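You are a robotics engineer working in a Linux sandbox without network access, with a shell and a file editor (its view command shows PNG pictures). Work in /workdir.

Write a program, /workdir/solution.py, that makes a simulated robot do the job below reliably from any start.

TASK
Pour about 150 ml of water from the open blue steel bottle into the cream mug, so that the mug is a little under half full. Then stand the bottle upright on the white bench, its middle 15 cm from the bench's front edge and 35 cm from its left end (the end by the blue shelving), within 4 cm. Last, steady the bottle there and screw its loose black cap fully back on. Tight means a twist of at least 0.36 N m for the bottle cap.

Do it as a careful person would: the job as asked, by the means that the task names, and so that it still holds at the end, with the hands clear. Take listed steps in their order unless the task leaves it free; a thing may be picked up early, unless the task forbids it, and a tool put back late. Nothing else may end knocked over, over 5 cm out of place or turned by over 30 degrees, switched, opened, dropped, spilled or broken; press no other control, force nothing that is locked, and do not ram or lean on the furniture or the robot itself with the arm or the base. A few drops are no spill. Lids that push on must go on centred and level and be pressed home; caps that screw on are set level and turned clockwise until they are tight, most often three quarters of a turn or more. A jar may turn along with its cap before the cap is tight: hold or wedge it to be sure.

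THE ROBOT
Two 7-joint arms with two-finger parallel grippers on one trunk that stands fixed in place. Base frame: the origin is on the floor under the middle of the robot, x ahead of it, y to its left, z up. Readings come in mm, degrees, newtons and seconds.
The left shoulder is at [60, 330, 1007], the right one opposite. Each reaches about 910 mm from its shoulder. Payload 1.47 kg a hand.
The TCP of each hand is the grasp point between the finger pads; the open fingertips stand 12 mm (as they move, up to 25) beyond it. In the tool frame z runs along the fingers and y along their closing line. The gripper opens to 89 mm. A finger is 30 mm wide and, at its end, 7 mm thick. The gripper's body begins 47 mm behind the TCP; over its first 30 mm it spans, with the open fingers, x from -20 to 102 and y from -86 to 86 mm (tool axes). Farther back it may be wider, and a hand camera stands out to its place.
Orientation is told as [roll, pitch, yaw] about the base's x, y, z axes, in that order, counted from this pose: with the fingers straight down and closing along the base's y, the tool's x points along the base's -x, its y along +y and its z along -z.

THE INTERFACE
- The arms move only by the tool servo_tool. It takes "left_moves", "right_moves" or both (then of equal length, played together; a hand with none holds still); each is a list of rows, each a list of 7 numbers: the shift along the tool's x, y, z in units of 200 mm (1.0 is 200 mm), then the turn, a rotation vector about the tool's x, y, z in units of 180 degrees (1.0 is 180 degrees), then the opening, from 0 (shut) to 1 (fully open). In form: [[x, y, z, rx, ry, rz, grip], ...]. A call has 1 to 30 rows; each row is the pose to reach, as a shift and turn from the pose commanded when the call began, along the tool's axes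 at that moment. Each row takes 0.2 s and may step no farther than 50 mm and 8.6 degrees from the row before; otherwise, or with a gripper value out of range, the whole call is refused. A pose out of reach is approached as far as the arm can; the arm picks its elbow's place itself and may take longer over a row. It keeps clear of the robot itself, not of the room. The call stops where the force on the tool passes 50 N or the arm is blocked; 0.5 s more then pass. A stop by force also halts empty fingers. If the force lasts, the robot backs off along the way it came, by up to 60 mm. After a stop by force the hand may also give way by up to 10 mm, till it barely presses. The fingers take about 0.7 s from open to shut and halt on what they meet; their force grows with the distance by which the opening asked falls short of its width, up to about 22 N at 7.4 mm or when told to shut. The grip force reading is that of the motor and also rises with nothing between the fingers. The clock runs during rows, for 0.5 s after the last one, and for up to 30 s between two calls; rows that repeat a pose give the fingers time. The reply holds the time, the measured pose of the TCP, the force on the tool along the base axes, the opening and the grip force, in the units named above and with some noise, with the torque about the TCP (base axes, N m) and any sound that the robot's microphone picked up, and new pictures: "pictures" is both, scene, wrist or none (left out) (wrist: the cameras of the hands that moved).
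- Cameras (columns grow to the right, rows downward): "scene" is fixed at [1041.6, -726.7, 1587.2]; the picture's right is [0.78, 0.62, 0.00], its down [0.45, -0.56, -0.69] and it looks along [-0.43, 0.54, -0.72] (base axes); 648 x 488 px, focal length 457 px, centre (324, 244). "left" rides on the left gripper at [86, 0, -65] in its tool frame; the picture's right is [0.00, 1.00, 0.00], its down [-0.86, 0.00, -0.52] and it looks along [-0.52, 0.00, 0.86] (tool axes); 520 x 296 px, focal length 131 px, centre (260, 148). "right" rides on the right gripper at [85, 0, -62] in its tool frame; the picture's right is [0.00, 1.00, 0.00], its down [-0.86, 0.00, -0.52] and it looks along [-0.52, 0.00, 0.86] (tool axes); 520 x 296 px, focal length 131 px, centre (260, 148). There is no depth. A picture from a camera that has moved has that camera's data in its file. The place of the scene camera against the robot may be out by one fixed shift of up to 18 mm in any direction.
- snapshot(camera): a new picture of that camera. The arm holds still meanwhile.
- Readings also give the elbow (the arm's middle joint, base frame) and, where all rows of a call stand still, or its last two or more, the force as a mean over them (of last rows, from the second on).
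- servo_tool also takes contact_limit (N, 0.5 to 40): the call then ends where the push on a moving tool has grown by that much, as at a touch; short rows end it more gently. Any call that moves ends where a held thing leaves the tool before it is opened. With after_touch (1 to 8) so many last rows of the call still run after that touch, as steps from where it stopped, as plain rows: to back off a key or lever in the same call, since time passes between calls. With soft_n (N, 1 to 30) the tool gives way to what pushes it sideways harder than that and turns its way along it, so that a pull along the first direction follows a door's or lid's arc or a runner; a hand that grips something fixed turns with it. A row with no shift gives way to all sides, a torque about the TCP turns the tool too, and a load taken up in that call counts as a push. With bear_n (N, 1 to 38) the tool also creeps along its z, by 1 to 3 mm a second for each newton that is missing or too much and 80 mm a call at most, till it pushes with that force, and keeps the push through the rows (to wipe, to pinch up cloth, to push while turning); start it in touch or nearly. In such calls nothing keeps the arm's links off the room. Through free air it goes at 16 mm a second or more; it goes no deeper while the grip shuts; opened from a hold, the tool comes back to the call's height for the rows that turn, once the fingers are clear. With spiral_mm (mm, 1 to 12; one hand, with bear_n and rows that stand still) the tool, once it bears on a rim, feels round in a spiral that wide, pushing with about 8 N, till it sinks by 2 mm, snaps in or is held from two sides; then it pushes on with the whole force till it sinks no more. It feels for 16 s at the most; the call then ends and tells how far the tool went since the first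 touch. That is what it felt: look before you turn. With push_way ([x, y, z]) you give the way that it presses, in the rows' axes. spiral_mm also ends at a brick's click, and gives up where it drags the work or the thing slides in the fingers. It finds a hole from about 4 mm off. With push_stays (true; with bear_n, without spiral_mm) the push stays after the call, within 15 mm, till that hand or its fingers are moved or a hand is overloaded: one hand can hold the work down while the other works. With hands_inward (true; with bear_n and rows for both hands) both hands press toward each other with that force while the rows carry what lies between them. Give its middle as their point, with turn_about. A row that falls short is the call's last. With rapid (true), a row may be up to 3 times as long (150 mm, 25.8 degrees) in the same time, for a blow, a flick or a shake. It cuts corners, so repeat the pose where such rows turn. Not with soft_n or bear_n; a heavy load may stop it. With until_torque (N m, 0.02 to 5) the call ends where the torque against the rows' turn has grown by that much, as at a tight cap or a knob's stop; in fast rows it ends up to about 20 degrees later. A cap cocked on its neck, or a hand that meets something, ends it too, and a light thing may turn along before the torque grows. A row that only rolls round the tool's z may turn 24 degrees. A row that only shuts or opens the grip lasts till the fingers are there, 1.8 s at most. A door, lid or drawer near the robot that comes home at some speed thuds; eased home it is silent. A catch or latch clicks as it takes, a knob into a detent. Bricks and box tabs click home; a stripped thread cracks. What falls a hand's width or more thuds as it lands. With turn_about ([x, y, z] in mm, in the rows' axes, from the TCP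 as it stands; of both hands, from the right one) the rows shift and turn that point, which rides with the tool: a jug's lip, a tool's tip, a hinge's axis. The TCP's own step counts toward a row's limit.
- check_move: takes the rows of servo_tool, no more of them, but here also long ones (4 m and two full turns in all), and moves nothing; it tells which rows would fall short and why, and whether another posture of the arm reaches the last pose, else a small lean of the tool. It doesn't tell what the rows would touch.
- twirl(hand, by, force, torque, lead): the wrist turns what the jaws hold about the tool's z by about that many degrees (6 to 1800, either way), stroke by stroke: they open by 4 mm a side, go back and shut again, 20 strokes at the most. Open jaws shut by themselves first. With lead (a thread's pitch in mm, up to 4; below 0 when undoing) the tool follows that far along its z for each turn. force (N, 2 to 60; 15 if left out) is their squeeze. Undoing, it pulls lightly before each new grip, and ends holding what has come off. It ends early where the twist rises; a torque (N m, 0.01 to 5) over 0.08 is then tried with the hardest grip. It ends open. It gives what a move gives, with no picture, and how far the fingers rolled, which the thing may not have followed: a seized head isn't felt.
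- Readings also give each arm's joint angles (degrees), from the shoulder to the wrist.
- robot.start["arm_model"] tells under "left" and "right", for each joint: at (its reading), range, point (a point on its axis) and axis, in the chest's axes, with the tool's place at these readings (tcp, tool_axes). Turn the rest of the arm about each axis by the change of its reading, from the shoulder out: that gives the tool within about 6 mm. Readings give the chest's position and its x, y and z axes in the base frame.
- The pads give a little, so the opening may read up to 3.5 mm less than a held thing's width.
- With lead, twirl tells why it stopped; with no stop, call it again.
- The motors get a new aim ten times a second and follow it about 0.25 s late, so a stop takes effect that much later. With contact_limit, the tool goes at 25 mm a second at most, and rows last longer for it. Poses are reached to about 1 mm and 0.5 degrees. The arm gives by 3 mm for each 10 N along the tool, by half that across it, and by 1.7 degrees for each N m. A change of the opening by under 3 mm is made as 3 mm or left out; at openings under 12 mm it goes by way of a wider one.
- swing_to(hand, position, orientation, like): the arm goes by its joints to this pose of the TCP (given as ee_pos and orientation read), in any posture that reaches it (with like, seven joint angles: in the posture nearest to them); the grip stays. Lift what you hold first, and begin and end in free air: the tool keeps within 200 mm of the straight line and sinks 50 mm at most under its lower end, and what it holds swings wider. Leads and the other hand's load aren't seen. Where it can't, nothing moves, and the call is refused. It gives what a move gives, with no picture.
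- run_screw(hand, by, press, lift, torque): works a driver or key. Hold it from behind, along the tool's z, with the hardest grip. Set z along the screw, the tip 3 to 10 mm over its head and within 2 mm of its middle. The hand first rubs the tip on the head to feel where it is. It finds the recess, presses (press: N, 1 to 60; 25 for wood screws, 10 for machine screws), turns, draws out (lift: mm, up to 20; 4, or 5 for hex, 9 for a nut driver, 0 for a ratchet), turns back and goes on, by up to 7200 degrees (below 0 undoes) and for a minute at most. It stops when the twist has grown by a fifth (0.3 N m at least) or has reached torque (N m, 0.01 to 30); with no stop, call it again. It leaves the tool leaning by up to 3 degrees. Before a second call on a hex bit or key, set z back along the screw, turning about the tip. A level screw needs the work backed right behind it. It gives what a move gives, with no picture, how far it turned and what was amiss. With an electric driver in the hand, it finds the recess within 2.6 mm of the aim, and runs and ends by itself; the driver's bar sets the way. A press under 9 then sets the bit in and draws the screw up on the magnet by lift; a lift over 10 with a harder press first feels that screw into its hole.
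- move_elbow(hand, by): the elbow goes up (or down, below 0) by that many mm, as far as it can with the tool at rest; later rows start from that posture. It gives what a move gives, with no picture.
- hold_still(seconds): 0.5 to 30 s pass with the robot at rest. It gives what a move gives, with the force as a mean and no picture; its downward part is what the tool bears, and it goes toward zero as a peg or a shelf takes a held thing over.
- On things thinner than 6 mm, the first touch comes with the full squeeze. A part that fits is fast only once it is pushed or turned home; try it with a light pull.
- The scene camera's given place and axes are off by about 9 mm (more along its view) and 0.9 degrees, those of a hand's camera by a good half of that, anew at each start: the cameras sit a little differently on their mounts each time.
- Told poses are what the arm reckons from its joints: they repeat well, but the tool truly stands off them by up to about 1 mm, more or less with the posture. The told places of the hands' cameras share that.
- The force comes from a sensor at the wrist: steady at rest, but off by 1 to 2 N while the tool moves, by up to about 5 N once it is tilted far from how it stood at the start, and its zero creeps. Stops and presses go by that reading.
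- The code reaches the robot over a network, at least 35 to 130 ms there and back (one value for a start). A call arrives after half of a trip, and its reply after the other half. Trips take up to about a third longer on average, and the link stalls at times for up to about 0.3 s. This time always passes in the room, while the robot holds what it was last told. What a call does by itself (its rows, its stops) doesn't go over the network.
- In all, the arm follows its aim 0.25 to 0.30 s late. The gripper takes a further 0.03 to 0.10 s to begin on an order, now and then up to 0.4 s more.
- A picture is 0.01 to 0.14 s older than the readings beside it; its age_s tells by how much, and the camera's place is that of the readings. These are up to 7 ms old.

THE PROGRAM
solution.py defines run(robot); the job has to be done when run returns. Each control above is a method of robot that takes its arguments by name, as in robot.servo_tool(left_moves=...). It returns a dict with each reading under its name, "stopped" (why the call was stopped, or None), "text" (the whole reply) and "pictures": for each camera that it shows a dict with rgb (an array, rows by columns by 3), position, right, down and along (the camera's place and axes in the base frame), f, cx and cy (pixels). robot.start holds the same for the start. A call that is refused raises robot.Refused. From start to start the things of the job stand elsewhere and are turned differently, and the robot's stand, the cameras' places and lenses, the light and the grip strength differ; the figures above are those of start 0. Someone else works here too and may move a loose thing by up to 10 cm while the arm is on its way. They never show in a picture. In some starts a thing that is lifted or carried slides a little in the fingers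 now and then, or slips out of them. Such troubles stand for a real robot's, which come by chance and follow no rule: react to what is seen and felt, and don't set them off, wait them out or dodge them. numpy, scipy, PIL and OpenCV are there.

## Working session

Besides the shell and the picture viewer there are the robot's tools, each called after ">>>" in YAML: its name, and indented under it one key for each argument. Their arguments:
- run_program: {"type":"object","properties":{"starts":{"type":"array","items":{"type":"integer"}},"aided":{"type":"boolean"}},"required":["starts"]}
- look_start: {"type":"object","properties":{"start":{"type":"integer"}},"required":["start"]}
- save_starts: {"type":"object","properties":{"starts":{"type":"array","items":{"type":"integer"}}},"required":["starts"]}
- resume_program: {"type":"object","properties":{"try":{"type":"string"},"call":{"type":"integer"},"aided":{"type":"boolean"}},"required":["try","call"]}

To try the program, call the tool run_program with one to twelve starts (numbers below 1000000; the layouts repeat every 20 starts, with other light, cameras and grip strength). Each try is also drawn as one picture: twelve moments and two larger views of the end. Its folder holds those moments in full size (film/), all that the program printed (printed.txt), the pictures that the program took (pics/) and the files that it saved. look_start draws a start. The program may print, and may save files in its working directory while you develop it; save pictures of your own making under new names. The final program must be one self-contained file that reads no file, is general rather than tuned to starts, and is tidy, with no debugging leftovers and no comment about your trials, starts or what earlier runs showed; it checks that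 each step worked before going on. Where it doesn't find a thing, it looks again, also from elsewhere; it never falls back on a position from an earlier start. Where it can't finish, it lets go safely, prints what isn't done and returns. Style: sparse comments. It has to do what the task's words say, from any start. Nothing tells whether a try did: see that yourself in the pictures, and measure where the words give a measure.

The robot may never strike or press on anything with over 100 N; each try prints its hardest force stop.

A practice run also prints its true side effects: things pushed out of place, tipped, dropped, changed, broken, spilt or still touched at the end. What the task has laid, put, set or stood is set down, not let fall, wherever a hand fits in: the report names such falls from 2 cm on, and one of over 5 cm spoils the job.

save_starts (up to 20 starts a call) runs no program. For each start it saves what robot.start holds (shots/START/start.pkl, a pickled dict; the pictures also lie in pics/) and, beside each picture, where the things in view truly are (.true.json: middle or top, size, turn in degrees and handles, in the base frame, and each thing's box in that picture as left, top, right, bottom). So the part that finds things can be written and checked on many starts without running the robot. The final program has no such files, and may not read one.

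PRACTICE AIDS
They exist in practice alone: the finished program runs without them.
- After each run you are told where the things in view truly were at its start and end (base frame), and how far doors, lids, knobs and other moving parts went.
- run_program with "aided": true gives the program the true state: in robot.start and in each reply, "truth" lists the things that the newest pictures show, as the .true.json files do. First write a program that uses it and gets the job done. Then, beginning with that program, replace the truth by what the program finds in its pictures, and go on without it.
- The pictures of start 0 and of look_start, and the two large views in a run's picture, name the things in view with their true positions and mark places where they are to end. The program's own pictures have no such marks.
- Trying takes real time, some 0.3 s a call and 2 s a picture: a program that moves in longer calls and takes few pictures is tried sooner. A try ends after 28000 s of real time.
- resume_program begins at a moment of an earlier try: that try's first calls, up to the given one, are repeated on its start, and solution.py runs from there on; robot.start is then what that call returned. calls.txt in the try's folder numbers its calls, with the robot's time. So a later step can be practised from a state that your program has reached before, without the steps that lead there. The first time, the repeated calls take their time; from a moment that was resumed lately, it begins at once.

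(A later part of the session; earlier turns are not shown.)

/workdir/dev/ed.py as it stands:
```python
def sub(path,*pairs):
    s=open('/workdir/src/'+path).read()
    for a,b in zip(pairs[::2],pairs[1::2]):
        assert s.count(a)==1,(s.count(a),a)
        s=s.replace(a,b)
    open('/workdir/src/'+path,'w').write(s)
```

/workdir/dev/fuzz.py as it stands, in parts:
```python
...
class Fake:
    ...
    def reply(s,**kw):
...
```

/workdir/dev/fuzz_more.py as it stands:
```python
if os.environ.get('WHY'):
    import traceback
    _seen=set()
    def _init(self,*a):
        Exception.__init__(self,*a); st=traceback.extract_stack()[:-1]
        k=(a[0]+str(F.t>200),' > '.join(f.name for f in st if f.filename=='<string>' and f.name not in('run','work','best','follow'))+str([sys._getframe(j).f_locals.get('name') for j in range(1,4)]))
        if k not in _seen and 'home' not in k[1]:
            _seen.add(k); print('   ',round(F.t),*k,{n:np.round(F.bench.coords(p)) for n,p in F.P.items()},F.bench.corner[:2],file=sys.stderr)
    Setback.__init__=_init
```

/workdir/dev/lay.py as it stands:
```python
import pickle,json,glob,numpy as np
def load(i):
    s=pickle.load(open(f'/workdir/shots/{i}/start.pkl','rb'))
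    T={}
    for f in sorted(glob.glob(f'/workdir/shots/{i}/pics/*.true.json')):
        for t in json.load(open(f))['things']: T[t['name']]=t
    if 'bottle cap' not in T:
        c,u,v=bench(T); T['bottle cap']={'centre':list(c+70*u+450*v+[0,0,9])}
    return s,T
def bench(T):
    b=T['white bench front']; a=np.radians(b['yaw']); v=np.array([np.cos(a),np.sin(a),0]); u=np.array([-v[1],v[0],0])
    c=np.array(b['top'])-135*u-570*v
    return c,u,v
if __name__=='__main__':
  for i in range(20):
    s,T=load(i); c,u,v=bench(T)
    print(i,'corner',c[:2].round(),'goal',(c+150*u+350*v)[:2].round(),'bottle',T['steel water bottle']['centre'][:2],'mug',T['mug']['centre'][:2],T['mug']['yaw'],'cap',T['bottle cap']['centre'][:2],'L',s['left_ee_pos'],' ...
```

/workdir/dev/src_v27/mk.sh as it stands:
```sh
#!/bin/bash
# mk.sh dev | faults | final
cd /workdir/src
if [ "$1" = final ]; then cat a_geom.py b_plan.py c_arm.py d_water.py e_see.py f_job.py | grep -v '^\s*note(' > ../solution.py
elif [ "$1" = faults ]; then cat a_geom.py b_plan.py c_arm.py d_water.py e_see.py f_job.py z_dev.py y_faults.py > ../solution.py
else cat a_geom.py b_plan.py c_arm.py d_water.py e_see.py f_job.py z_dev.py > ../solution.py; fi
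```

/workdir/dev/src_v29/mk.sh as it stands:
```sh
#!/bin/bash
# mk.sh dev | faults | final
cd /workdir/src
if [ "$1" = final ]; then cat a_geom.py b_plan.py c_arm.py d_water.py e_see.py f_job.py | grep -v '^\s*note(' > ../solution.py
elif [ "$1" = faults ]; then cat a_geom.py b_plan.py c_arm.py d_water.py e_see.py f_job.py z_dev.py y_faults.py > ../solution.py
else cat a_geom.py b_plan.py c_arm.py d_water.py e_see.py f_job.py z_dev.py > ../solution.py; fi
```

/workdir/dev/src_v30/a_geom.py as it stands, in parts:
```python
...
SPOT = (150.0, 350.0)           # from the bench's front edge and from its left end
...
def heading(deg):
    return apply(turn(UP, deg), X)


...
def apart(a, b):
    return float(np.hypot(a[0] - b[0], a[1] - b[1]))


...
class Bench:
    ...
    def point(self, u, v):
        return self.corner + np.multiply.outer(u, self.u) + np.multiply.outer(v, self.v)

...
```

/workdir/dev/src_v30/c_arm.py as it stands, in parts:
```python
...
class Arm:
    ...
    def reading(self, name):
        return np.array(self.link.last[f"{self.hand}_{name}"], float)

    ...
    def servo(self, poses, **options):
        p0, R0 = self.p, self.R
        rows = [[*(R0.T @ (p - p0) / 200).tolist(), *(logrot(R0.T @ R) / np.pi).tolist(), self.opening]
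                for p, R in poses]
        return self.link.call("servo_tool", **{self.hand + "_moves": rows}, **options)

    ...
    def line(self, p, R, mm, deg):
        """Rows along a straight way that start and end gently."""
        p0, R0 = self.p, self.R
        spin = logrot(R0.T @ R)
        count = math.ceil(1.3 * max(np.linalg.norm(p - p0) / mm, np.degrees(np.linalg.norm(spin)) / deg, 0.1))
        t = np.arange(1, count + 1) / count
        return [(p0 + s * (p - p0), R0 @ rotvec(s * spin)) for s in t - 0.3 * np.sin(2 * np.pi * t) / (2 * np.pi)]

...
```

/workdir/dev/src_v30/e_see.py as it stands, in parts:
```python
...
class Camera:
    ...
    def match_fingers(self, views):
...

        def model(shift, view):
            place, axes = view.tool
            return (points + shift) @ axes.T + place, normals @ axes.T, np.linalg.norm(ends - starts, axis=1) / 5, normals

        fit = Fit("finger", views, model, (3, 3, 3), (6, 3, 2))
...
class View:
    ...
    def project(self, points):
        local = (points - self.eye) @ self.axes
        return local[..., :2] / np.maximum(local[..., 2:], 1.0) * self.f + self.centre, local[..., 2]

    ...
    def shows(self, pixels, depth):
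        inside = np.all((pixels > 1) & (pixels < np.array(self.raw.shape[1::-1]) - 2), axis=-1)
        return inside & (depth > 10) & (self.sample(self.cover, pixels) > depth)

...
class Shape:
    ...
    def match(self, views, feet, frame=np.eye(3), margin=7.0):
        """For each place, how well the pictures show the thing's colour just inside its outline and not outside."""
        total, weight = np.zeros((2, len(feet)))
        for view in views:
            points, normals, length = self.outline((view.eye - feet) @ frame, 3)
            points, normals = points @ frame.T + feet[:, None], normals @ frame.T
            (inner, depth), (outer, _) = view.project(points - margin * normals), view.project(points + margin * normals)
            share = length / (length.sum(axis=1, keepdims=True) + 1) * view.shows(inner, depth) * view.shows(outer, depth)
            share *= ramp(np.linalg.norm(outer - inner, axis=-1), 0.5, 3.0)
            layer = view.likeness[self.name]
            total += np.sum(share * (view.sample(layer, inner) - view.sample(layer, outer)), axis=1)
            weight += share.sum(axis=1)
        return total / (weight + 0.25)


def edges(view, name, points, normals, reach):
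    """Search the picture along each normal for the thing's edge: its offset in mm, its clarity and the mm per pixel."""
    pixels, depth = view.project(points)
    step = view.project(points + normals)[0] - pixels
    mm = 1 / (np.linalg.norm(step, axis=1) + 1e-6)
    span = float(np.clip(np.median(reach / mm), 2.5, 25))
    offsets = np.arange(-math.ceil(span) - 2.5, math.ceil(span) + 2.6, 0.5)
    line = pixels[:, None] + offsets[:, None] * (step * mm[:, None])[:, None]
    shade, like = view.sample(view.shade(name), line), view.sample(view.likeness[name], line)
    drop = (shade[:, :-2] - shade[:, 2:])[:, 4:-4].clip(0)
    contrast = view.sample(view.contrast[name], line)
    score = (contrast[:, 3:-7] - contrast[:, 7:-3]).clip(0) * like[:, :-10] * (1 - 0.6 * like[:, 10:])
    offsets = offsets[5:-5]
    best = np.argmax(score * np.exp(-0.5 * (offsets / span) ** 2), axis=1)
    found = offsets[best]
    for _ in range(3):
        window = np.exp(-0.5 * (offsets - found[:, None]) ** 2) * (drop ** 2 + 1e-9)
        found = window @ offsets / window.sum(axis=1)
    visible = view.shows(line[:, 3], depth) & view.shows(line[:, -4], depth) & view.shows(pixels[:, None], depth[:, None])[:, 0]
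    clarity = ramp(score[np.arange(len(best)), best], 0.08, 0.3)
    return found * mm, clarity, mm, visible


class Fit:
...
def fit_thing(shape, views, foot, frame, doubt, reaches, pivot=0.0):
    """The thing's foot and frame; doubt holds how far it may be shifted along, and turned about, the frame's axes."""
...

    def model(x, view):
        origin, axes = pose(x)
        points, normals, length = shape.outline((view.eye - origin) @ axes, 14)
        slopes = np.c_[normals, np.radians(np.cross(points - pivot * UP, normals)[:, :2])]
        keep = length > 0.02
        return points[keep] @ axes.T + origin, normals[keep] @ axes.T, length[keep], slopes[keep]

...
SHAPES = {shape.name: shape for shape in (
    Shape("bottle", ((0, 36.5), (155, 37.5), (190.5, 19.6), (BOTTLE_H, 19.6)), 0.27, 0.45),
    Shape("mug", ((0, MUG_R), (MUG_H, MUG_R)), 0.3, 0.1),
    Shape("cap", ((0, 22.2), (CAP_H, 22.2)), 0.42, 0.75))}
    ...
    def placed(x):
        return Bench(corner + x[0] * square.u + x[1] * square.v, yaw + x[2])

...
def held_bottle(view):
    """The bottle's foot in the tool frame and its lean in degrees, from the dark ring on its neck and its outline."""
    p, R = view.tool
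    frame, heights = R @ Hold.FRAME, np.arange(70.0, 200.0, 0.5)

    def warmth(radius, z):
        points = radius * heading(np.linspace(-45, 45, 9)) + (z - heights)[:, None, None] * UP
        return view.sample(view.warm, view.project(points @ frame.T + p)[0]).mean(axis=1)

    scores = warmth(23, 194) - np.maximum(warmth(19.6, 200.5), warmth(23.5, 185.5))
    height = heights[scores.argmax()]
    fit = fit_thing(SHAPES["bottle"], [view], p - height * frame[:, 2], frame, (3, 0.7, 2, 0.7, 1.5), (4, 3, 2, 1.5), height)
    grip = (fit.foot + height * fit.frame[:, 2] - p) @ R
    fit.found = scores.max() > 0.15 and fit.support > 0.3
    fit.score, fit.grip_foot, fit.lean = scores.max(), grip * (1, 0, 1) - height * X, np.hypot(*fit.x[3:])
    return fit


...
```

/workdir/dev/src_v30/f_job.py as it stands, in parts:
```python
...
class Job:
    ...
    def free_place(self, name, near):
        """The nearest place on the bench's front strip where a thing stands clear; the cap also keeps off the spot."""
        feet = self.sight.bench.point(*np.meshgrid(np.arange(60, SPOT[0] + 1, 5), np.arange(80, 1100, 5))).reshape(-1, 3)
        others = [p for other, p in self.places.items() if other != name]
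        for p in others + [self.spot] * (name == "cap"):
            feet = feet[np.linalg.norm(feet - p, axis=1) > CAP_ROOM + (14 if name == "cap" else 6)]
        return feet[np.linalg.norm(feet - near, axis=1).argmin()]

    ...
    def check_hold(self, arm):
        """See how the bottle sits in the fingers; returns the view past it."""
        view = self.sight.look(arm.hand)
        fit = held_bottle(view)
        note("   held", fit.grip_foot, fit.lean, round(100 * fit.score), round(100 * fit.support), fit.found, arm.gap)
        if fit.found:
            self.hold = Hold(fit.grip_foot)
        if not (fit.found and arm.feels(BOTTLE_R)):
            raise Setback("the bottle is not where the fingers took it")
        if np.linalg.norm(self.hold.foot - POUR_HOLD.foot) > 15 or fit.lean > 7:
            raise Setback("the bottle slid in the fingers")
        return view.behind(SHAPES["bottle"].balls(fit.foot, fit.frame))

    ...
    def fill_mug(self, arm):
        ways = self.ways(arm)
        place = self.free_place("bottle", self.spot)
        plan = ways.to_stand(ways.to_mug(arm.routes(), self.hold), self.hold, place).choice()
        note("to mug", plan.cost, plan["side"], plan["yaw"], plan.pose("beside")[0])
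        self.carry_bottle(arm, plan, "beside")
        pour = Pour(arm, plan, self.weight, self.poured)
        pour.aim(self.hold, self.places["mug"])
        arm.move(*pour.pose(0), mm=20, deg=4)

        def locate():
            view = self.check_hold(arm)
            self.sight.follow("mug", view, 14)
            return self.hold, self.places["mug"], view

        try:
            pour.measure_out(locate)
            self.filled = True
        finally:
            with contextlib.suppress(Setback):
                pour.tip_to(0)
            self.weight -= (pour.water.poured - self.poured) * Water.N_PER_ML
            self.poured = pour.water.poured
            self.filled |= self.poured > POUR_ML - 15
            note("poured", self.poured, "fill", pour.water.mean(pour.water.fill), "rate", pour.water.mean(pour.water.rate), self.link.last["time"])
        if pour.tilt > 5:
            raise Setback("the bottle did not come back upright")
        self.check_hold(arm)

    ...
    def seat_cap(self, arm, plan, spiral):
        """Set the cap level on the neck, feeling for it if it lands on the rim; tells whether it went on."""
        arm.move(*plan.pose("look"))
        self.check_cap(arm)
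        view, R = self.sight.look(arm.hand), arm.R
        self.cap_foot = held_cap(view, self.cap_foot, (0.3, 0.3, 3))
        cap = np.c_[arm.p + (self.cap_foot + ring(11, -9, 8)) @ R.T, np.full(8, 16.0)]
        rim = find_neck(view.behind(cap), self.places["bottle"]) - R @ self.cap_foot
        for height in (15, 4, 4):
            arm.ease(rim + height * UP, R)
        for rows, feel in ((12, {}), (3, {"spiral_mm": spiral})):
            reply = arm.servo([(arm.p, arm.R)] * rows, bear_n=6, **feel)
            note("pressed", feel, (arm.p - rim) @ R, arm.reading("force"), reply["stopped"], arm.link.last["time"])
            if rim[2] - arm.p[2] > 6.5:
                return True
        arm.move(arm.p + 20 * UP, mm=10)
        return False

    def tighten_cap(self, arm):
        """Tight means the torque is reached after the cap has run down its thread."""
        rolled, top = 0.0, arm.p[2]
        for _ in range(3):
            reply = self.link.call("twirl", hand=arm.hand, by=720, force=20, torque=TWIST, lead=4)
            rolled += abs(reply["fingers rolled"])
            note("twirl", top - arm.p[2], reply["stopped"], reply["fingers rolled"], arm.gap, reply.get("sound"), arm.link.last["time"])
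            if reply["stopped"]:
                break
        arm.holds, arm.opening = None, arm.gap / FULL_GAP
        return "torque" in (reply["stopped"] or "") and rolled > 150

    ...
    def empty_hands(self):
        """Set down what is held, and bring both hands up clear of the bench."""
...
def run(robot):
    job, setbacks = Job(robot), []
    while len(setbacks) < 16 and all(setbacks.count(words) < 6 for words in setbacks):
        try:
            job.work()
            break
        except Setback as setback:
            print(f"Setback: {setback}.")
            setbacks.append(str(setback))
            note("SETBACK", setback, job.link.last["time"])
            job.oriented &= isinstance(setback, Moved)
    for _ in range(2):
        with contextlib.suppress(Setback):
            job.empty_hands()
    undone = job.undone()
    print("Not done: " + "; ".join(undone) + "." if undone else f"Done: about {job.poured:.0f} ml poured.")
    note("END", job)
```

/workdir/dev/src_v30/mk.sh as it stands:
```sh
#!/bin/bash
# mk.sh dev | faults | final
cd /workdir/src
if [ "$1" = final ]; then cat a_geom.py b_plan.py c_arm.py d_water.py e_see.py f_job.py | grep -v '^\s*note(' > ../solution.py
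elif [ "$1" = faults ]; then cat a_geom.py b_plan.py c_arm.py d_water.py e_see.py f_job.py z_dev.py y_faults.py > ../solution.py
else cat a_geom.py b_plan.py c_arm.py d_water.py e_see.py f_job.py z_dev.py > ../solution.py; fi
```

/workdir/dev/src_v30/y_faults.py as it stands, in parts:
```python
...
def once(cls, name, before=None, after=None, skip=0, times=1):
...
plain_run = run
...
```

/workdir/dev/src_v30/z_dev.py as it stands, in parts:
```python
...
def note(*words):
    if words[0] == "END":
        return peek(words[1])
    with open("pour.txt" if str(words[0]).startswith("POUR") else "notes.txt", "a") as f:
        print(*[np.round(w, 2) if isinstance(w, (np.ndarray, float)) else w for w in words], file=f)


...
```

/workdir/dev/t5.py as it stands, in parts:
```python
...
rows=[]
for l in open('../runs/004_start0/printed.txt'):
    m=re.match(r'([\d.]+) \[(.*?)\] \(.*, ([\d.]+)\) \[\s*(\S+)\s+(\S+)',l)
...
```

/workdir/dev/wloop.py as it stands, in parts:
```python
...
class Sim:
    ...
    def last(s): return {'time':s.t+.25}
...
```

```bash
cd /workdir/src; PYTHONPATH=/workdir/dev python3 - <<'E'
from ed import sub
sub('f_job.py',
'''            reply = arm.servo([(arm.p, arm.R)] * rows, bear_n=6, **feel)
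            note("pressed", feel, (arm.p - rim) @ R, arm.reading("force"), reply["stopped"], arm.link.last["time"])
''','''            arm.servo([(arm.p, arm.R)] * rows, bear_n=6, **feel)
            note("pressed", feel, (arm.p - rim) @ R, arm.reading("force"), arm.link.last["stopped"], arm.link.last["time"])
''',
'''        rolled, top = 0.0, arm.p[2]
''','''        rolled = 0.0
''',
'''note("twirl", top - arm.p[2], reply''','''note("twirl", arm.p[2], reply''',
'''fit.lean, round(100 * fit.score), round''','''fit.lean, round''',
'''        feet = self.sight.bench.point(*np.meshgrid(np.arange(60, SPOT[0] + 1, 5), np.arange(80, 1100, 5))).reshape(-1, 3)
''','''        strip = np.meshgrid(np.arange(60, SPOT[0] + 1, 5), np.arange(80, 1100, 5))
        feet = self.sight.bench.point(*strip).reshape(-1, 3)
''',
'''        except Setback as setback:
            print(f"Setback''','''        except (Setback, ValueError) as setback:
            print(f"Setback''',
'''        with contextlib.suppress(Setback):
            job.empty_hands()
''','''        with contextlib.suppress(Setback, ValueError):
            job.empty_hands()
''')
sub('e_see.py',
'''        def model(shift, view):
            place, axes = view.tool
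            return (points + shift) @ axes.T + place, normals @ axes.T, np.linalg.norm(ends - starts, axis=1) / 5, normals
''','''        def model(shift, view):
            (place, axes), lengths = view.tool, np.linalg.norm(ends - starts, axis=1) / 5
            return (points + shift) @ axes.T + place, normals @ axes.T, lengths, normals
''',
'''            (inner, depth), (outer, _) = view.project(points - margin * normals), view.project(points + margin * normals)
            share = length / (length.sum(axis=1, keepdims=True) + 1) * view.shows(inner, depth) * view.shows(outer, depth)
''','''            inner, depth = view.project(points - margin * normals)
            outer, _ = view.project(points + margin * normals)
            share = length / (length.sum(axis=1, keepdims=True) + 1)
            share *= view.shows(inner, depth) & view.shows(outer, depth)
''',
'''    visible = view.shows(line[:, 3], depth) & view.shows(line[:, -4], depth) & view.shows(pixels[:, None], depth[:, None])[:, 0]
''','''    visible = view.shows(line[:, 3], depth) & view.shows(line[:, -4], depth) & view.shows(pixels, depth)
''',
'''    fit = fit_thing(SHAPES["bottle"], [view], p - height * frame[:, 2], frame, (3, 0.7, 2, 0.7, 1.5), (4, 3, 2, 1.5), height)
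''','''    foot = p - height * frame[:, 2]
    fit = fit_thing(SHAPES["bottle"], [view], foot, frame, (3, 0.7, 2, 0.7, 1.5), (4, 3, 2, 1.5), height)
''',
'''    fit.score, fit.grip_foot, fit.lean = scores.max(), grip * (1, 0, 1) - height * X, np.hypot(*fit.x[3:])
''','''    fit.grip_foot, fit.lean = grip * (1, 0, 1) - height * X, np.hypot(*fit.x[3:])
''',
'''    def model(x, view):
        bench = placed(x)
''','''    def model(x, _):
        bench = placed(x)
''')
E
./mk.sh final; cd ..; python3 dev/lint.py; cat > dev/same.py <<'E'
"""old and new perception give the same on logged pictures"""
import sys,pickle,glob
def load(src):
    g={'note':lambda *a:None}
    for f in ('a_geom','b_plan','c_arm','d_water','e_see'): exec(open(f'{src}/{f}.py').read(),g)
    return g
A,B=load('/workdir/dev/src_v30'),load('/workdir/src')
import numpy as np
def entries(d):
    with open(d+'/log.pkl','rb') as f:
        while True:
            try: yield pickle.load(f)
            except EOFError: return
worst=0;n=0
for e in entries('/workdir/runs/030_start6013'):
    (c,pic),=e['pictures'].items()
    if c=='scene': continue
    out=[]
    for g in (A,B):
        cam=g['Camera'](0.84); cam.mount=e['mounts'][c].copy(); s=e['state']
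        v=g['View'](pic,cam,np.zeros((0,4)),(np.array(s[c+'_ee_pos']),g['from_rpy'](s[c+'_orientation'])))
        r=[]
        for name,p in e['places'].items():
            f=g['find_thing'](g['SHAPES'][name],[v],g['Bench'](np.array([450.,500,760]),0.),p); r+=[*f.foot,f.score,f.support]
        if e['tag']=='check_hold': r+=list(g['held_bottle'](v).grip_foot)
        out.append(np.array(r))
    if len(out[0]): worst=max(worst,np.abs(out[0]-out[1]).max()); n+=1
print(n,worst)
E
OMP_NUM_THREADS=1 python3 dev/same.py
```

```text
notes: 0 open: 0
34 0
```

```bash
cd /workdir/src; cat y_faults.py; cat x_drop.py; cat mkx.sh
```

```text
# ---------------------------------------------------------------- fault injection (development only)
import os
FAULTS = ["bottle", "mug", "mug blind", "cap", "seat", "twirl", "off spot", "hold", "calls", "calls", "bottle late", "calls"]


def pick_fault(robot):
    seed = int(np.asarray(robot.start["pictures"]["scene"]["rgb"]).sum())
    for k in range(len(FAULTS)):
        try:
            os.mkdir(f"/tmp/fault_{BATCH}_{k}")
            return FAULTS[k], np.random.default_rng(seed)
        except FileExistsError:
            pass
        except OSError:
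            break
    return FAULTS[seed % len(FAULTS)], np.random.default_rng(seed)


def once(cls, name, before=None, after=None, skip=0, times=1):
    original, count = getattr(cls, name), [0]

    def wrapper(self, *a, **k):
        count[0] += 1
        active = skip < count[0] <= skip + times
        if active and before:
            before(self, *a)
        out = original(self, *a, **k)
        return after(self, out) if active and after else out
    setattr(cls, name, wrapper)


plain_run = run


def run(robot):
    fault, rng = pick_fault(robot)
    print("FAULT", fault)
    note("FAULT", fault)

    def shift(name):
        def do(job, *a):
            for _ in range(200):
                p = job.places[name] + rng.uniform(55, 100) * heading(rng.uniform(0, 360))
                u, v = job.sight.bench.coords(p)
                if 50 < u < 200 and all(apart(p, q) > 125 for n, q in job.places.items() if n != name) and (name == "bottle" or apart(p, job.spot) > 135):
                    break
            note("FAULT shifts", name, job.places[name], p)
            job.places[name] = p
        return do

    def fail(*a):
        raise Setback("injected")
    if fault == "bottle":
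        once(Job, "take_bottle", shift("bottle"))
    if fault == "bottle late":
        once(Job, "fetch_cap", shift("mug"))
        def nudge(job, *a):
            job.places["bottle"] = job.places["bottle"] + 28 * heading(rng.uniform(0, 360))
        once(Job, "screw_cap", nudge)
    if fault.startswith("mug"):
        once(Job, "fill_mug", shift("mug"))
        if "blind" in fault:
            Sight.watch = lambda self: None
    if fault == "cap":
        once(Job, "fetch_cap", shift("cap"))
    if fault == "seat":
        plain, count = find_neck, [0]
        def off(view, foot):
            count[0] += 1
            return plain(view, foot) + (13 if count[0] <= 3 else 0) * heading(rng.uniform(0, 360))
        globals()["find_neck"] = off
    if fault == "twirl":
        once(Job, "tighten_cap", after=lambda job, out: False)
    if fault == "off spot":
        once(Job, "free_place", after=lambda job, out: out)
        plain_stand, count = Job.stand_bottle, [0]
        def stand(job, arm, place, careful=True):
            count[0] += 1
            plain_stand(job, arm, place - (55 if count[0] == 1 else 0) * job.sight.bench.v, careful)
        Job.stand_bottle = stand
    if fault == "hold":
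        once(Job, "check_hold", after=fail, skip=int(rng.integers(1, 6)))
        once(Job, "check_cap", after=fail, skip=int(rng.integers(0, 3)))
    if fault == "calls":
        first = int(rng.integers(8, 60))
        for at in (first, first + int(rng.integers(30, 70)), first + int(rng.integers(110, 150))):
            note("FAULT at", at)
            once(Arm, "follow", after=fail, skip=at)
    plain_run(robot)


BATCH = "b"


DROPS = 4
plain_run, plain_servo, plain_survey, plain_init, plain_fetch = run, Arm.servo, Job.survey, Job.__init__, Job.fetch_cap
STATE = {"left": None, "count": 0, "armed": False}
PEEK = False


def init(job, robot):
    plain_init(job, robot)
    job.filled, job.poured = True, 150.0
    STATE["rng"] = np.random.default_rng(int(np.asarray(robot.start["pictures"]["scene"]["rgb"]).sum()))


def fetch(job):
    STATE["left"] = STATE["rng"].uniform(40, 880) if STATE["count"] < DROPS else None
    return plain_fetch(job)


def servo(arm, poses, **options):
    if arm.holds != "cap" or STATE["left"] is None or options:
        return plain_servo(arm, poses, **options)
    p0, R0, last, rows, dropped = arm.p, arm.R, arm.p, [], False
    for p, R in poses:
        STATE["left"] -= np.linalg.norm(p - last)
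        last = p
        if STATE["left"] < 0:
            if not dropped:
                print("DROP at", p.round(), end=" ")
                note("DROP", p)
                STATE["count"] += 1
            dropped = (dropped or 0) + 1
            arm.opening = 0.66
        rows.append([*(R0.T @ (p - p0) / 200).tolist(), *(logrot(R0.T @ R) / np.pi).tolist(), arm.opening])
        if dropped == 3:
            break
    reply = arm.link.call("servo_tool", **{arm.hand + "_moves": rows})
    if dropped:
        STATE["left"], STATE["armed"] = None, True
        raise Setback(f"dropped {STATE['count']}")
    return reply


def survey(job):
    LOG["truth"].pop("bottle cap", None)
    try:
        plain_survey(job)
    finally:
        t = LOG["truth"].get("bottle cap")
        if STATE["armed"]:
            c = t and np.array(t["centre"])
            print("->", t and (np.round(job.sight.bench.coords(c)), round(c[2]), "from bottle", round(apart(c, job.places.get("bottle", X)))), "cap" in job.places)
            STATE["armed"] = False
        note("TRUE cap", t)


Arm.servo, Job.survey, Job.__init__, Job.fetch_cap = servo, survey, init, fetch
#!/bin/bash
# experiment build: parts + embedded arm model + experiment file
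cd /workdir/src
python3 - "$@" <<'P'
import sys,pickle
m=pickle.load(open('/workdir/shots/0/start.pkl','rb'))['arm_model']
s=open('/workdir/solution.py').read() if 0 else ''.join(open(f).read() for f in sys.argv[1:-1])
s+=f"\nMODEL={m!r}\n"+open(sys.argv[-1]).read()
open('/workdir/solution.py','w').write(s)
P
```

```bash
cd /workdir/dev; (OMP_NUM_THREADS=1 python3 fuzz.py flip,drop,late,cap 20 28 > /tmp/f1.txt 2>&1 &  OMP_NUM_THREADS=1 python3 fuzz.py cap0,mug,bottle,late 30 38 > /tmp/f2.txt 2>&1; wait); cat /tmp/f1.txt /tmp/f2.txt | cut -c1-190
```

```text
ok  flip 20 [] ml 155 t 320 gap (8, 'bottle', 296) (11, 'left', 11, 12, 210) cpu 13 {'the cap lay upside down': 1} [0.5, 1.8, 0.7] [(0.6, 12, 240.0, 340.0, -160)]
ok  flip 21 [] ml 147 t 316 gap (8, 'bottle', 291) (11, 'left', 11, 12, 211) cpu 13 {'the cap lay upside down': 1} [0.5, 0.7, 0.8] [(0.5, 84, 170.0, 340.0, 180)]
ok  flip 22 [] ml 146 t 316 gap (8, 'bottle', 293) (11, 'left', 13, 10, 211) cpu 14 {'the cap lay upside down': 1} [0.5, 1.0, 0.7] [(0.6, 14, 240.0, 340.0, 180)]
ok  flip 23 [] ml 147 t 354 gap (8, 'bottle', 331) (11, 'left', 11, 11, 206) cpu 17 {'the cap lay upside down': 1} [0.5, 1.3, 0.2, 0.7] [(0.6, 12, 240.0, 340.0, -160)]
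ok  flip 24 [] ml 155 t 326 gap (8, 'bottle', 302) (11, 'left', 11, 12, 212) cpu 12 {'the cap lay upside down': 1} [1.0, 1.3, 1.1] [(0.8, 7, 170.0, 340.0, 120)]
ok  flip 25 [] ml 146 t 358 gap (8, 'bottle', 334) (11, 'left', 10, 13, 215) cpu 15 {'the cap lay upside down': 1} [1.1, 1.1, 0.2, 0.6] [(0.5, 10, 170.0, 340.0, 120)]
ok  flip 26 [] ml 156 t 380 gap (8, 'bottle', 357) (11, 'left', 11, 12, 208) cpu 12 {'servo_tool was refused: step': 1} [0.9, 1.3, 1.0] [(0.9, 9, 240.0, 340.0, -120)]
ok  flip 27 [] ml 147 t 360 gap (8, 'bottle', 336) (11, 'left', 13, 13, 206) cpu 15 {'the cap lay upside down': 1} [0.5, 1.4, 0.2, 1.0] [(0.7, 12, 240.0, 340.0, 200)]
ok  drop 20 [('cap', [82.0, 442.0]), 1] ml 155 t 357 gap (8, 'bottle', 334) (25, 'left', 13, 22, 343) cpu 15 {'the left arm was stopped: left the tool': 1} [0.5, 1.8, 0.2, 1.7] [(1.4, 12, 24
ok  drop 21 [('cap', [40.0, 567.0]), -1] ml 147 t 382 gap (8, 'bottle', 357) (11, 'left', 11, 12, 276) cpu 16 {'the left arm was stopped: left the tool': 1, 'the cap lay upside down': 1} [0.
ok  drop 22 [('cap', [104.0, 429.0]), -1] ml 146 t 461 gap (8, 'bottle', 438) (11, 'right', 11, 12, 314) cpu 21 {'the left arm was stopped: left the tool': 1, 'the cap lay upside down': 1} [
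ok  drop 23 [('cap', [57.0, 469.0]), 1] ml 147 t 301 gap (8, 'bottle', 278) (34, 'left', 13, 22, 287) cpu 13 {'the left arm was stopped: left the tool': 1} [0.5, 1.3, 0.8] [(0.6, 12, 240.0, 
ok  drop 24 [('cap', [150.0, 531.0]), -1] ml 155 t 385 gap (8, 'bottle', 362) (11, 'right', 10, 10, 280) cpu 15 {'the left arm was stopped: left the tool': 1, 'the cap lay upside down': 1} [
ok  drop 25 [('cap', [70.0, 450.0]), 1] ml 146 t 325 gap (8, 'bottle', 301) (27, 'left', 13, 22, 308) cpu 12 {'the left arm was stopped: left the tool': 1} [1.1, 1.1, 1.2] [(1.0, 10, 240.0, 
ok  drop 26 [('cap', [113.0, 431.0]), -1] ml 156 t 480 gap (8, 'bottle', 457) (11, 'right', 11, 12, 325) cpu 21 {'the left arm was stopped: left the tool': 1, 'the cap lay upside down': 1} [
ok  drop 27 [('cap', [59.0, 412.0]), 1] ml 147 t 388 gap (8, 'bottle', 364) (27, 'left', 13, 22, 373) cpu 19 {'the left arm was stopped: left the tool': 1} [0.5, 1.4, 0.2, 0.4, 2.5] [(2.4, 2
ok  late 20 [('bottle', [203.0, 299.0])] ml 155 t 354 gap (8, 'bottle', 331) (34, 'left', 13, 22, 337) cpu 16  [0.5, 1.8, 0.3, 1.1] [(1.4, 12, 170.0, 210.0, 200), (0.8, 12, 240.0, 210.0, -14
ok  late 21 [('bottle', [62.0, 304.0])] ml 147 t 348 gap (8, 'bottle', 324) (25, 'left', 12, 22, 333) cpu 16  [0.5, 0.7, 0.2, 0.7] [(0.5, 84, 170.0, 340.0, -160), (0.5, 84, 170.0, 340.0, -16
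ok  late 22 [('bottle', [201.0, 318.0])] ml 146 t 350 gap (8, 'bottle', 327) (43, 'right', 22, 13, 327) cpu 16  [0.5, 1.0, 0.3, 0.8] [(0.6, 14, 240.0, 340.0, 200), (0.7, 14, 240.0, 340.0, -1
ok  late 23 [('bottle', [207.0, 291.0])] ml 147 t 343 gap (8, 'bottle', 319) (34, 'left', 13, 22, 328) cpu 15  [0.5, 1.3, 0.4, 1.1] [(0.9, 12, 240.0, 210.0, 200), (0.8, 12, 240.0, 210.0, -14
ok  late 24 [('bottle', [205.0, 406.0])] ml 155 t 360 gap (8, 'bottle', 337) (13, 'right', 11, 14, 216) cpu 15  [1.0, 1.3, 0.4, 0.8] [(0.8, 7, 240.0, 340.0, -160), (0.6, 7, 240.0, 340.0, -16
ok  late 25 [('bottle', [160.0, 301.0])] ml 146 t 357 gap (8, 'bottle', 333) (41, 'left', 13, 22, 340) cpu 15  [1.1, 1.1, 0.3, 1.0] [(0.7, 10, 240.0, 210.0, 200), (0.7, 10, 240.0, 210.0, 200
ok  late 26 [('bottle', [206.0, 325.0])] ml 156 t 354 gap (8, 'bottle', 330) (33, 'left', 13, 22, 339) cpu 16  [0.9, 1.3, 0.4, 1.2] [(1.0, 9, 240.0, 340.0, 200), (0.8, 9, 240.0, 340.0, -140)
ok  late 27 [('bottle', [198.0, 305.0])] ml 147 t 348 gap (8, 'bottle', 324) (40, 'left', 12, 22, 331) cpu 16  [0.5, 1.4, 0.3, 1.2] [(0.9, 12, 240.0, 210.0, -100), (0.8, 12, 240.0, 210.0, -1
ok  cap 20 [('cap', [114.0, 419.0])] ml 155 t 375 gap (8, 'bottle', 351) (25, 'left', 13, 22, 360) cpu 22  [0.5, 1.8, 0.2, 0.3, 0.3, 1.8] [(1.4, 12, 240.0, 340.0, -100)]
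ok  cap 21 [('cap', [50.0, 528.0])] ml 147 t 252 gap (8, 'bottle', 229) (25, 'left', 12, 22, 238) cpu 13  [0.5, 0.7, 0.7] [(0.5, 84, 170.0, 340.0, 200)]
ok  cap 22 [('cap', [121.0, 418.0])] ml 146 t 375 gap (8, 'bottle', 352) (43, 'right', 22, 13, 352) cpu 22  [0.5, 1.0, 0.2, 0.1, 0.2, 0.8] [(0.7, 14, 240.0, 340.0, 200)]
ok  cap 23 [('cap', [38.0, 496.0])] ml 147 t 245 gap (8, 'bottle', 221) (42, 'left', 13, 22, 230) cpu 13  [0.5, 1.3, 1.0] [(0.9, 12, 240.0, 210.0, -160)]
ok  cap 24 [('cap', [125.0, 506.0])] ml 155 t 260 gap (8, 'bottle', 237) (40, 'left', 13, 22, 246) cpu 12  [1.0, 1.3, 1.7] [(0.8, 7, 240.0, 340.0, -160)]
ok  cap 25 [('cap', [80.0, 401.0])] ml 146 t 376 gap (8, 'bottle', 352) (41, 'left', 13, 22, 359) cpu 18  [1.1, 1.1, 0.3, 0.4, 0.3, 1.1] [(0.7, 10, 240.0, 210.0, 200)]
ok  cap 26 [('cap', [126.0, 425.0])] ml 156 t 365 gap (8, 'bottle', 342) (27, 'right', 11, 25, 323) cpu 20  [0.9, 1.3, 0.2, 0.3, 0.3, 2.0] [(1.7, 9, 170.0, 210.0, -120)]
ok  cap 27 [('cap', [54.0, 392.0])] ml 147 t 372 gap (8, 'bottle', 349) (28, 'left', 13, 22, 357) cpu 20  [0.5, 1.4, 0.3, 0.4, 0.3, 1.2] [(0.7, 12, 240.0, 340.0, -120)]
ok  cap0 30 [('cap', [130.0, 411.0])] ml 155 t 319 gap (8, 'bottle', 296) (25, 'left', 13, 22, 305) cpu 19  [0.4, 0.3, 0.3, 0.2, 1.0] [(0.7, 15, 240.0, 210.0, -100)]
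ok  cap0 31 [('cap', [45.0, 497.0])] ml 147 t 241 gap (8, 'bottle', 218) (28, 'left', 13, 22, 227) cpu 14  [0.5, 0.3, 1.0] [(0.6, 12, 240.0, 210.0, -120)]
ok  cap0 32 [('cap', [44.0, 511.0])] ml 146 t 254 gap (8, 'bottle', 230) (28, 'left', 13, 22, 239) cpu 14  [0.5, 0.4, 1.0] [(0.6, 12, 240.0, 340.0, -120)]
ok  cap0 33 [('cap', [136.0, 493.0])] ml 147 t 254 gap (8, 'bottle', 231) (25, 'left', 10, 22, 240) cpu 12  [1.7, 1.4, 1.0] [(0.6, 12, 170.0, 340.0, 80)]
ok  cap0 34 [('cap', [153.0, 502.0])] ml 147 t 286 gap (4, 'bottle', 190) (40, 'left', 12, 22, 270) cpu 17  [0.6, 0.3, 3.5, 0.7] [(0.5, 12, 240.0, 340.0, -180)]
ok  cap0 35 [('cap', [137.0, 479.0])] ml 155 t 247 gap (8, 'bottle', 224) (35, 'left', 13, 22, 233) cpu 13  [0.5, 0.4, 0.8] [(0.7, 14, 240.0, 340.0, -140)]
ok  cap0 36 [('cap', [139.0, 442.0])] ml 155 t 252 gap (8, 'bottle', 229) (32, 'right', 13, 22, 236) cpu 10  [0.9, 0.6, 0.9] [(0.6, -93, 170.0, 340.0, 120)]
ok  cap0 37 [('cap', [34.0, 373.0])] ml 147 t 288 gap (8, 'bottle', 266) (35, 'left', 13, 22, 272) cpu 17  [0.9, 0.8, 0.2, 0.8] [(0.7, 16, 240.0, 340.0, -140)]
ok  mug 30 [('mug', [222.0, 766.0])] ml 155 t 243 gap (8, 'bottle', 220) (25, 'left', 13, 22, 229) cpu 14  [0.4, 0.3, 1.1] [(0.7, 15, 240.0, 210.0, -100)]
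ok  mug 31 [('mug', [195.0, 816.0])] ml 147 t 247 gap (8, 'bottle', 223) (27, 'left', 12, 22, 232) cpu 14  [0.5, 0.3, 1.6] [(0.8, 72, 240.0, 340.0, 200)]
ok  mug 32 [('mug', [142.0, 854.0])] ml 146 t 246 gap (8, 'bottle', 223) (25, 'left', 13, 22, 231) cpu 14  [0.5, 0.4, 1.3] [(0.9, 12, 240.0, 210.0, -100)]
ok  mug 33 [('mug', [63.0, 603.0])] ml 147 t 255 gap (8, 'bottle', 232) (25, 'left', 10, 22, 241) cpu 11  [1.7, 2.3, 1.1] [(0.7, 12, 170.0, 340.0, 80)]
ok  mug 34 [('mug', [162.0, 633.0])] ml 147 t 249 gap (8, 'bottle', 226) (28, 'left', 13, 22, 234) cpu 14  [0.6, 0.3, 1.0] [(0.5, 12, 240.0, 340.0, -120)]
ok  mug 35 [('mug', [155.0, 832.0])] ml 155 t 252 gap (8, 'bottle', 229) (43, 'right', 22, 13, 229) cpu 14  [0.5, 0.5, 1.1] [(0.7, 14, 240.0, 340.0, 200)]
ok  mug 36 [('mug', [245.0, 1060.0])] ml 155 t 255 gap (8, 'bottle', 232) (31, 'right', 13, 22, 239) cpu 11  [0.9, 0.7, 0.9] [(0.6, -95, 170.0, 340.0, 120)]
ok  mug 37 [('mug', [184.0, 644.0])] ml 147 t 247 gap (8, 'bottle', 224) (43, 'right', 22, 13, 224) cpu 14  [0.9, 0.8, 1.0] [(0.6, 14, 240.0, 340.0, 200)]
ok  bottle 30 [('bottle', [198.0, 622.0])] ml 155 t 245 gap (8, 'bottle', 222) (25, 'left', 13, 22, 231) cpu 14  [0.4, 0.4, 1.1] [(0.7, 15, 240.0, 210.0, -100)]
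ok  bottle 31 [('bottle', [81.0, 649.0])] ml 147 t 246 gap (8, 'bottle', 223) (27, 'left', 12, 22, 232) cpu 14  [0.5, 0.3, 1.6] [(0.8, 72, 240.0, 340.0, 200)]
ok  bottle 32 [('bottle', [136.0, 555.0])] ml 146 t 245 gap (8, 'bottle', 222) (25, 'left', 13, 22, 231) cpu 13  [0.5, 0.4, 1.3] [(0.9, 12, 240.0, 210.0, -100)]
BAD bottle 33 [('bottle', [249.0, 734.0])] ml 0 t 254 gap (99, '') (148, 'right', 18, 19, 0) cpu 8 {'neither arm has a safe way': 6} [1.7] []
ok  bottle 34 [('bottle', [79.0, 225.0])] ml 147 t 255 gap (8, 'bottle', 230) (28, 'left', 13, 22, 238) cpu 14  [0.6, 0.5, 1.1] [(0.5, 12, 240.0, 340.0, -120)]
ok  bottle 35 [('bottle', [105.0, 698.0])] ml 155 t 250 gap (8, 'bottle', 227) (28, 'left', 13, 22, 234) cpu 14  [0.5, 0.4, 0.7] [(0.6, 14, 240.0, 340.0, -120)]
ok  bottle 36 [('bottle', [126.0, 577.0])] ml 155 t 254 gap (8, 'bottle', 230) (24, 'right', 13, 22, 236) cpu 11  [0.9, 0.5, 1.1] [(0.6, -95, 170.0, 340.0, 160)]
ok  bottle 37 [('bottle', [176.0, 337.0])] ml 147 t 250 gap (8, 'bottle', 227) (43, 'right', 22, 13, 227) cpu 14  [0.9, 0.5, 1.0] [(0.6, 14, 240.0, 340.0, 200)]
ok  late 30 [('bottle', [210.0, 311.0])] ml 155 t 346 gap (8, 'bottle', 323) (43, 'right', 22, 13, 323) cpu 15  [0.4, 1.1, 0.6, 1.0] [(0.7, 15, 240.0, 210.0, -100), (0.7, 15, 240.0, 210.0, -
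ok  late 31 [('bottle', [199.0, 334.0])] ml 147 t 338 gap (8, 'bottle', 314) (27, 'left', 12, 22, 323) cpu 16  [0.5, 1.6, 0.2, 1.0] [(0.8, 72, 240.0, 340.0, 200), (0.6, 72, 170.0, 340.0, -16
ok  late 32 [('bottle', [94.0, 295.0])] ml 146 t 358 gap (8, 'bottle', 335) (28, 'left', 13, 22, 344) cpu 17  [0.5, 1.3, 0.2, 0.7] [(0.9, 12, 240.0, 210.0, -100), (0.5, 12, 240.0, 340.0, -12
ok  late 33 [('bottle', [216.0, 393.0])] ml 147 t 357 gap (8, 'bottle', 334) (26, 'left', 10, 22, 343) cpu 16  [1.7, 1.0, 0.7, 0.9] [(0.6, 12, 170.0, 340.0, 140), (0.5, 12, 170.0, 340.0, 100
ok  late 34 [('bottle', [154.0, 256.0])] ml 147 t 354 gap (8, 'bottle', 331) (28, 'left', 13, 22, 340) cpu 16  [0.6, 1.3, 0.3, 0.7] [(0.9, 12, 240.0, 340.0, -100), (0.5, 12, 240.0, 340.0, -1
ok  late 35 [('bottle', [217.0, 379.0])] ml 155 t 355 gap (8, 'bottle', 332) (35, 'left', 13, 22, 341) cpu 16  [0.5, 0.7, 0.7, 0.7] [(0.6, 14, 240.0, 340.0, -120), (0.6, 14, 240.0, 340.0, -1
ok  late 36 [('bottle', [219.0, 342.0])] ml 155 t 354 gap (8, 'bottle', 329) (26, 'right', 13, 22, 336) cpu 14  [0.9, 1.0, 0.7, 1.7] [(0.6, -95, 170.0, 340.0, 160), (0.5, -95, 170.0, 340.0, 
ok  late 37 [('bottle', [225.0, 315.0])] ml 147 t 355 gap (8, 'bottle', 332) (43, 'right', 22, 13, 331) cpu 15  [0.9, 1.0, 0.7, 0.7] [(0.6, 14, 240.0, 340.0, 200), (0.6, 14, 240.0, 340.0, -1
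```

```bash
cd /workdir/runs; for f in */printed.txt; do if ! grep -q "FAULT\|DROP" $f; then grep -H "Setback\|Not done" $f; fi; done | sed 's/printed.txt//' | awk -F: '{print $1, $3, $4}' | uniq -c | tail -70; ls -d * | cut -c1-3 | uniq -c | tr '\n' ' '
```

```text
      1 012_start12/  {refusal}") from None 
      1 012_start12/  swing_to was refused  it found no way there; nothing moved
      1 012_start3/  {refusal}") from None 
      1 012_start3/  swing_to was refused  it found no way there; nothing moved
      1 012_start5/  {refusal}") from None 
      1 012_start5/  swing_to was refused  it found no way there; nothing moved
      1 012_start7/  {refusal}") from None 
      1 012_start7/  swing_to was refused  it found no way there; nothing moved
      1 014_start336/  
      1 014_start336/  there is no safe way for the arm 
      1 019_start1001/  the bottle is not where the fingers took it. 
      4 019_start1001/  the bottle is not in sight. 
      1 019_start1001/  pouring 150 ml (0 ml are in the mug); standing the bottle on its spot; screwing the cap on. 
      4 019_start1004/  the bench was not found. 
      1 019_start1004/  pouring 150 ml (0 ml are in the mug); standing the bottle on its spot; screwing the cap on. 
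      1 019_start1008/  the cap is not in sight. 
      1 021_start1001/  the bottle slid in the fingers. 
      1 023_start3004/  
      1 023_start3004/  the right arm took another posture 
      1 023_start3004/  {stopped}") 
      1 023_start3004/  the left arm was stopped  stopped in row 6 (left hand)
      1 026_start4009/  the left arm was stopped  stopped in row 6 (left hand)
      1 028_start3016/  the bottle slid in the fingers. 
      1 029_start5033/  swing_to was refused  it found no way there; nothing moved.
      2 029_start5033/  the right arm fell short. 
      2 030_start6002/  the bottle slid in the fingers. 
      1 002       1 003       1 004       1 005       1 006       1 007       1 008       1 009       1 010       2 011      12 012       1 013      12 014       2 015       1 016       1 017       1 018      12 019      12 021      12 022       6 023       1 024       8 025      12 026      12 027      12 028      12 029      12 030 
```

```bash
cd /workdir/dev; WHY=1 OMP_NUM_THREADS=1 python3 fuzz.py flip 26 27 2>&1 | cut -c1-300;  WHY=1 OMP_NUM_THREADS=1 python3 fuzz.py bottle 33 34 2>&1 | cut -c1-300; SRC=/workdir/dev/src_v29 OMP_NUM_THREADS=1 python3 fuzz.py bottle 33 34 2>&1 | cut -c1-300
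```

```text
    168 there is no safe way for the armFalse screw_cap > fetch_cap > choose_arm > plan_of > to_neck > move[None, None, 'look'] {'bottle': array([150., 350.]), 'cap': array([ 70., 450.]), 'mug': array([166., 719.])} [500. 500.]
    222 servo_tool was refused: stepTrue screw_cap > fetch_cap > take_cap > put_cap_down > move > servo > call['servo_tool', None, None] {'bottle': array([150., 350.]), 'cap': array([125., 548.]), 'mug': array([166., 719.])} [500. 500.]
    292 there is no safe way for the armTrue screw_cap > fetch_cap > choose_arm > plan_of > to_neck > move[None, None, 'look'] {'bottle': array([150., 350.]), 'cap': array([ 60., 540.]), 'mug': array([166., 719.])} [500. 500.]
ok  flip 26 [] ml 156 t 380 gap (8, 'bottle', 357) (11, 'left', 11, 12, 208) cpu 13 {'servo_tool was refused: step': 1} [0.9, 1.3, 1.0] [(0.9, 9, 240.0, 340.0, -120)]
    57 the bottle has movedFalse settle_bottle > take_bottle > grip_bottle['bottle', None, None] {'bottle': array([249., 734.]), 'cap': array([ 70., 450.]), 'mug': array([ 40., 677.])} [450. 500.]
    57 there is no safe way for the armFalse settle_bottle > take_bottle > choose_arm > plan_of > to_bottle > move[None, None, 'grasp'] {'bottle': array([249., 734.]), 'cap': array([ 70., 450.]), 'mug': array([ 40., 677.])} [450. 500.]
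    57 there is no safe way for the armFalse settle_bottle > take_bottle > choose_arm > plan_of > to_mug > carry > move[None, None, 'beside lift'] {'bottle': array([249., 734.]), 'cap': array([ 70., 450.]), 'mug': array([ 40., 677.])} [450. 500.]
    57 neither arm has a safe wayFalse settle_bottle > take_bottle > choose_arm[None, None, None] {'bottle': array([249., 734.]), 'cap': array([ 70., 450.]), 'mug': array([ 40., 677.])} [450. 500.]
    214 there is no safe way for the armTrue settle_bottle > take_bottle > choose_arm > plan_of > to_bottle > move[None, None, 'grasp'] {'bottle': array([249., 734.]), 'cap': array([ 70., 450.]), 'mug': array([ 40., 677.])} [450. 500.]
    214 there is no safe way for the armTrue settle_bottle > take_bottle > choose_arm > plan_of > to_mug > carry > move[None, None, 'beside lift'] {'bottle': array([249., 734.]), 'cap': array([ 70., 450.]), 'mug': array([ 40., 677.])} [450. 500.]
    214 neither arm has a safe wayTrue settle_bottle > take_bottle > choose_arm[None, None, None] {'bottle': array([249., 734.]), 'cap': array([ 70., 450.]), 'mug': array([ 40., 677.])} [450. 500.]
BAD bottle 33 [('bottle', [249.0, 734.0])] ml 0 t 254 gap (99, '') (148, 'right', 18, 19, 0) cpu 8 {'neither arm has a safe way': 6} [1.7] []
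BAD bottle 33 [('bottle', [249.0, 734.0])] ml 0 t 254 gap (99, '') (148, 'right', 18, 19, 0) cpu 8 {'neither arm has a safe way': 6} [1.7] []
```

```bash
cd /workdir/dev; cat > mv.py <<'E'
import sys,glob,re,os
sys.path.insert(0,'/workdir/dev')
def note(*a): pass
exec(open('/workdir/src/a_geom.py').read())
import lay
P={}
for i in range(20):
    st,T=lay.load(i)
    P[i]={'bottle':np.array(T['steel water bottle']['centre']),'cap':np.array(T['bottle cap']['centre']),'mug':np.array(T['mug']['centre'])-19*heading(T['mug']['yaw'])}
n=0
for d in sorted(glob.glob('/workdir/runs/0[12-3]*')):
    if not os.path.exists(d+'/notes.txt'): continue
    txt=open(d+'/notes.txt').read()
    if 'FAULT' in txt or 'DROP' in txt: continue
    i=int(d.split('start')[1])%20; out=[]; seen=set()
    for m in re.finditer(r'find (\w+) (\d+) \[([^\]]+)\] (-?\d+) (\d+) (\d+) True',txt):
        name=m.group(1); p=np.array(m.group(3).split(),float)
        if int(m.group(2))>3 and name not in seen:
            seen.add(name)
            if apart(p,P[i][name])>8: out.append((name,round(apart(p,P[i][name]))))
    if seen: n+=1
    if out or 'has moved' in txt: print(d,out,'has moved' in txt)
print(n)
E
python3 mv.py
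```

```text
76
```

```bash
cd /workdir/src; PYTHONPATH=/workdir/dev python3 - <<'E'
from ed import sub
sub('y_faults.py', '''FAULTS = ["bottle", "mug", "mug blind", "cap", "seat", "twirl", "off spot", "hold", "calls", "calls", "bottle late", "calls"]''',
 '''FAULTS = ["seat", "twirl", "bottle late", "cap", "late 8", "late 11", "late 14", "late 17", "late 20", "late 23"]''',
 '''    plain_run(robot)
''', '''    if fault.startswith("late"):
        once(Job, "screw_cap", lambda job: once(Arm, "follow", after=fail, skip=int(fault[5:])))
    plain_run(robot)
''', 'BATCH = "b"', 'BATCH = "c"\nPEEK = False')
E
./mk.sh faults; python3 -m py_compile ../solution.py && echo ok
```

```text
ok
```

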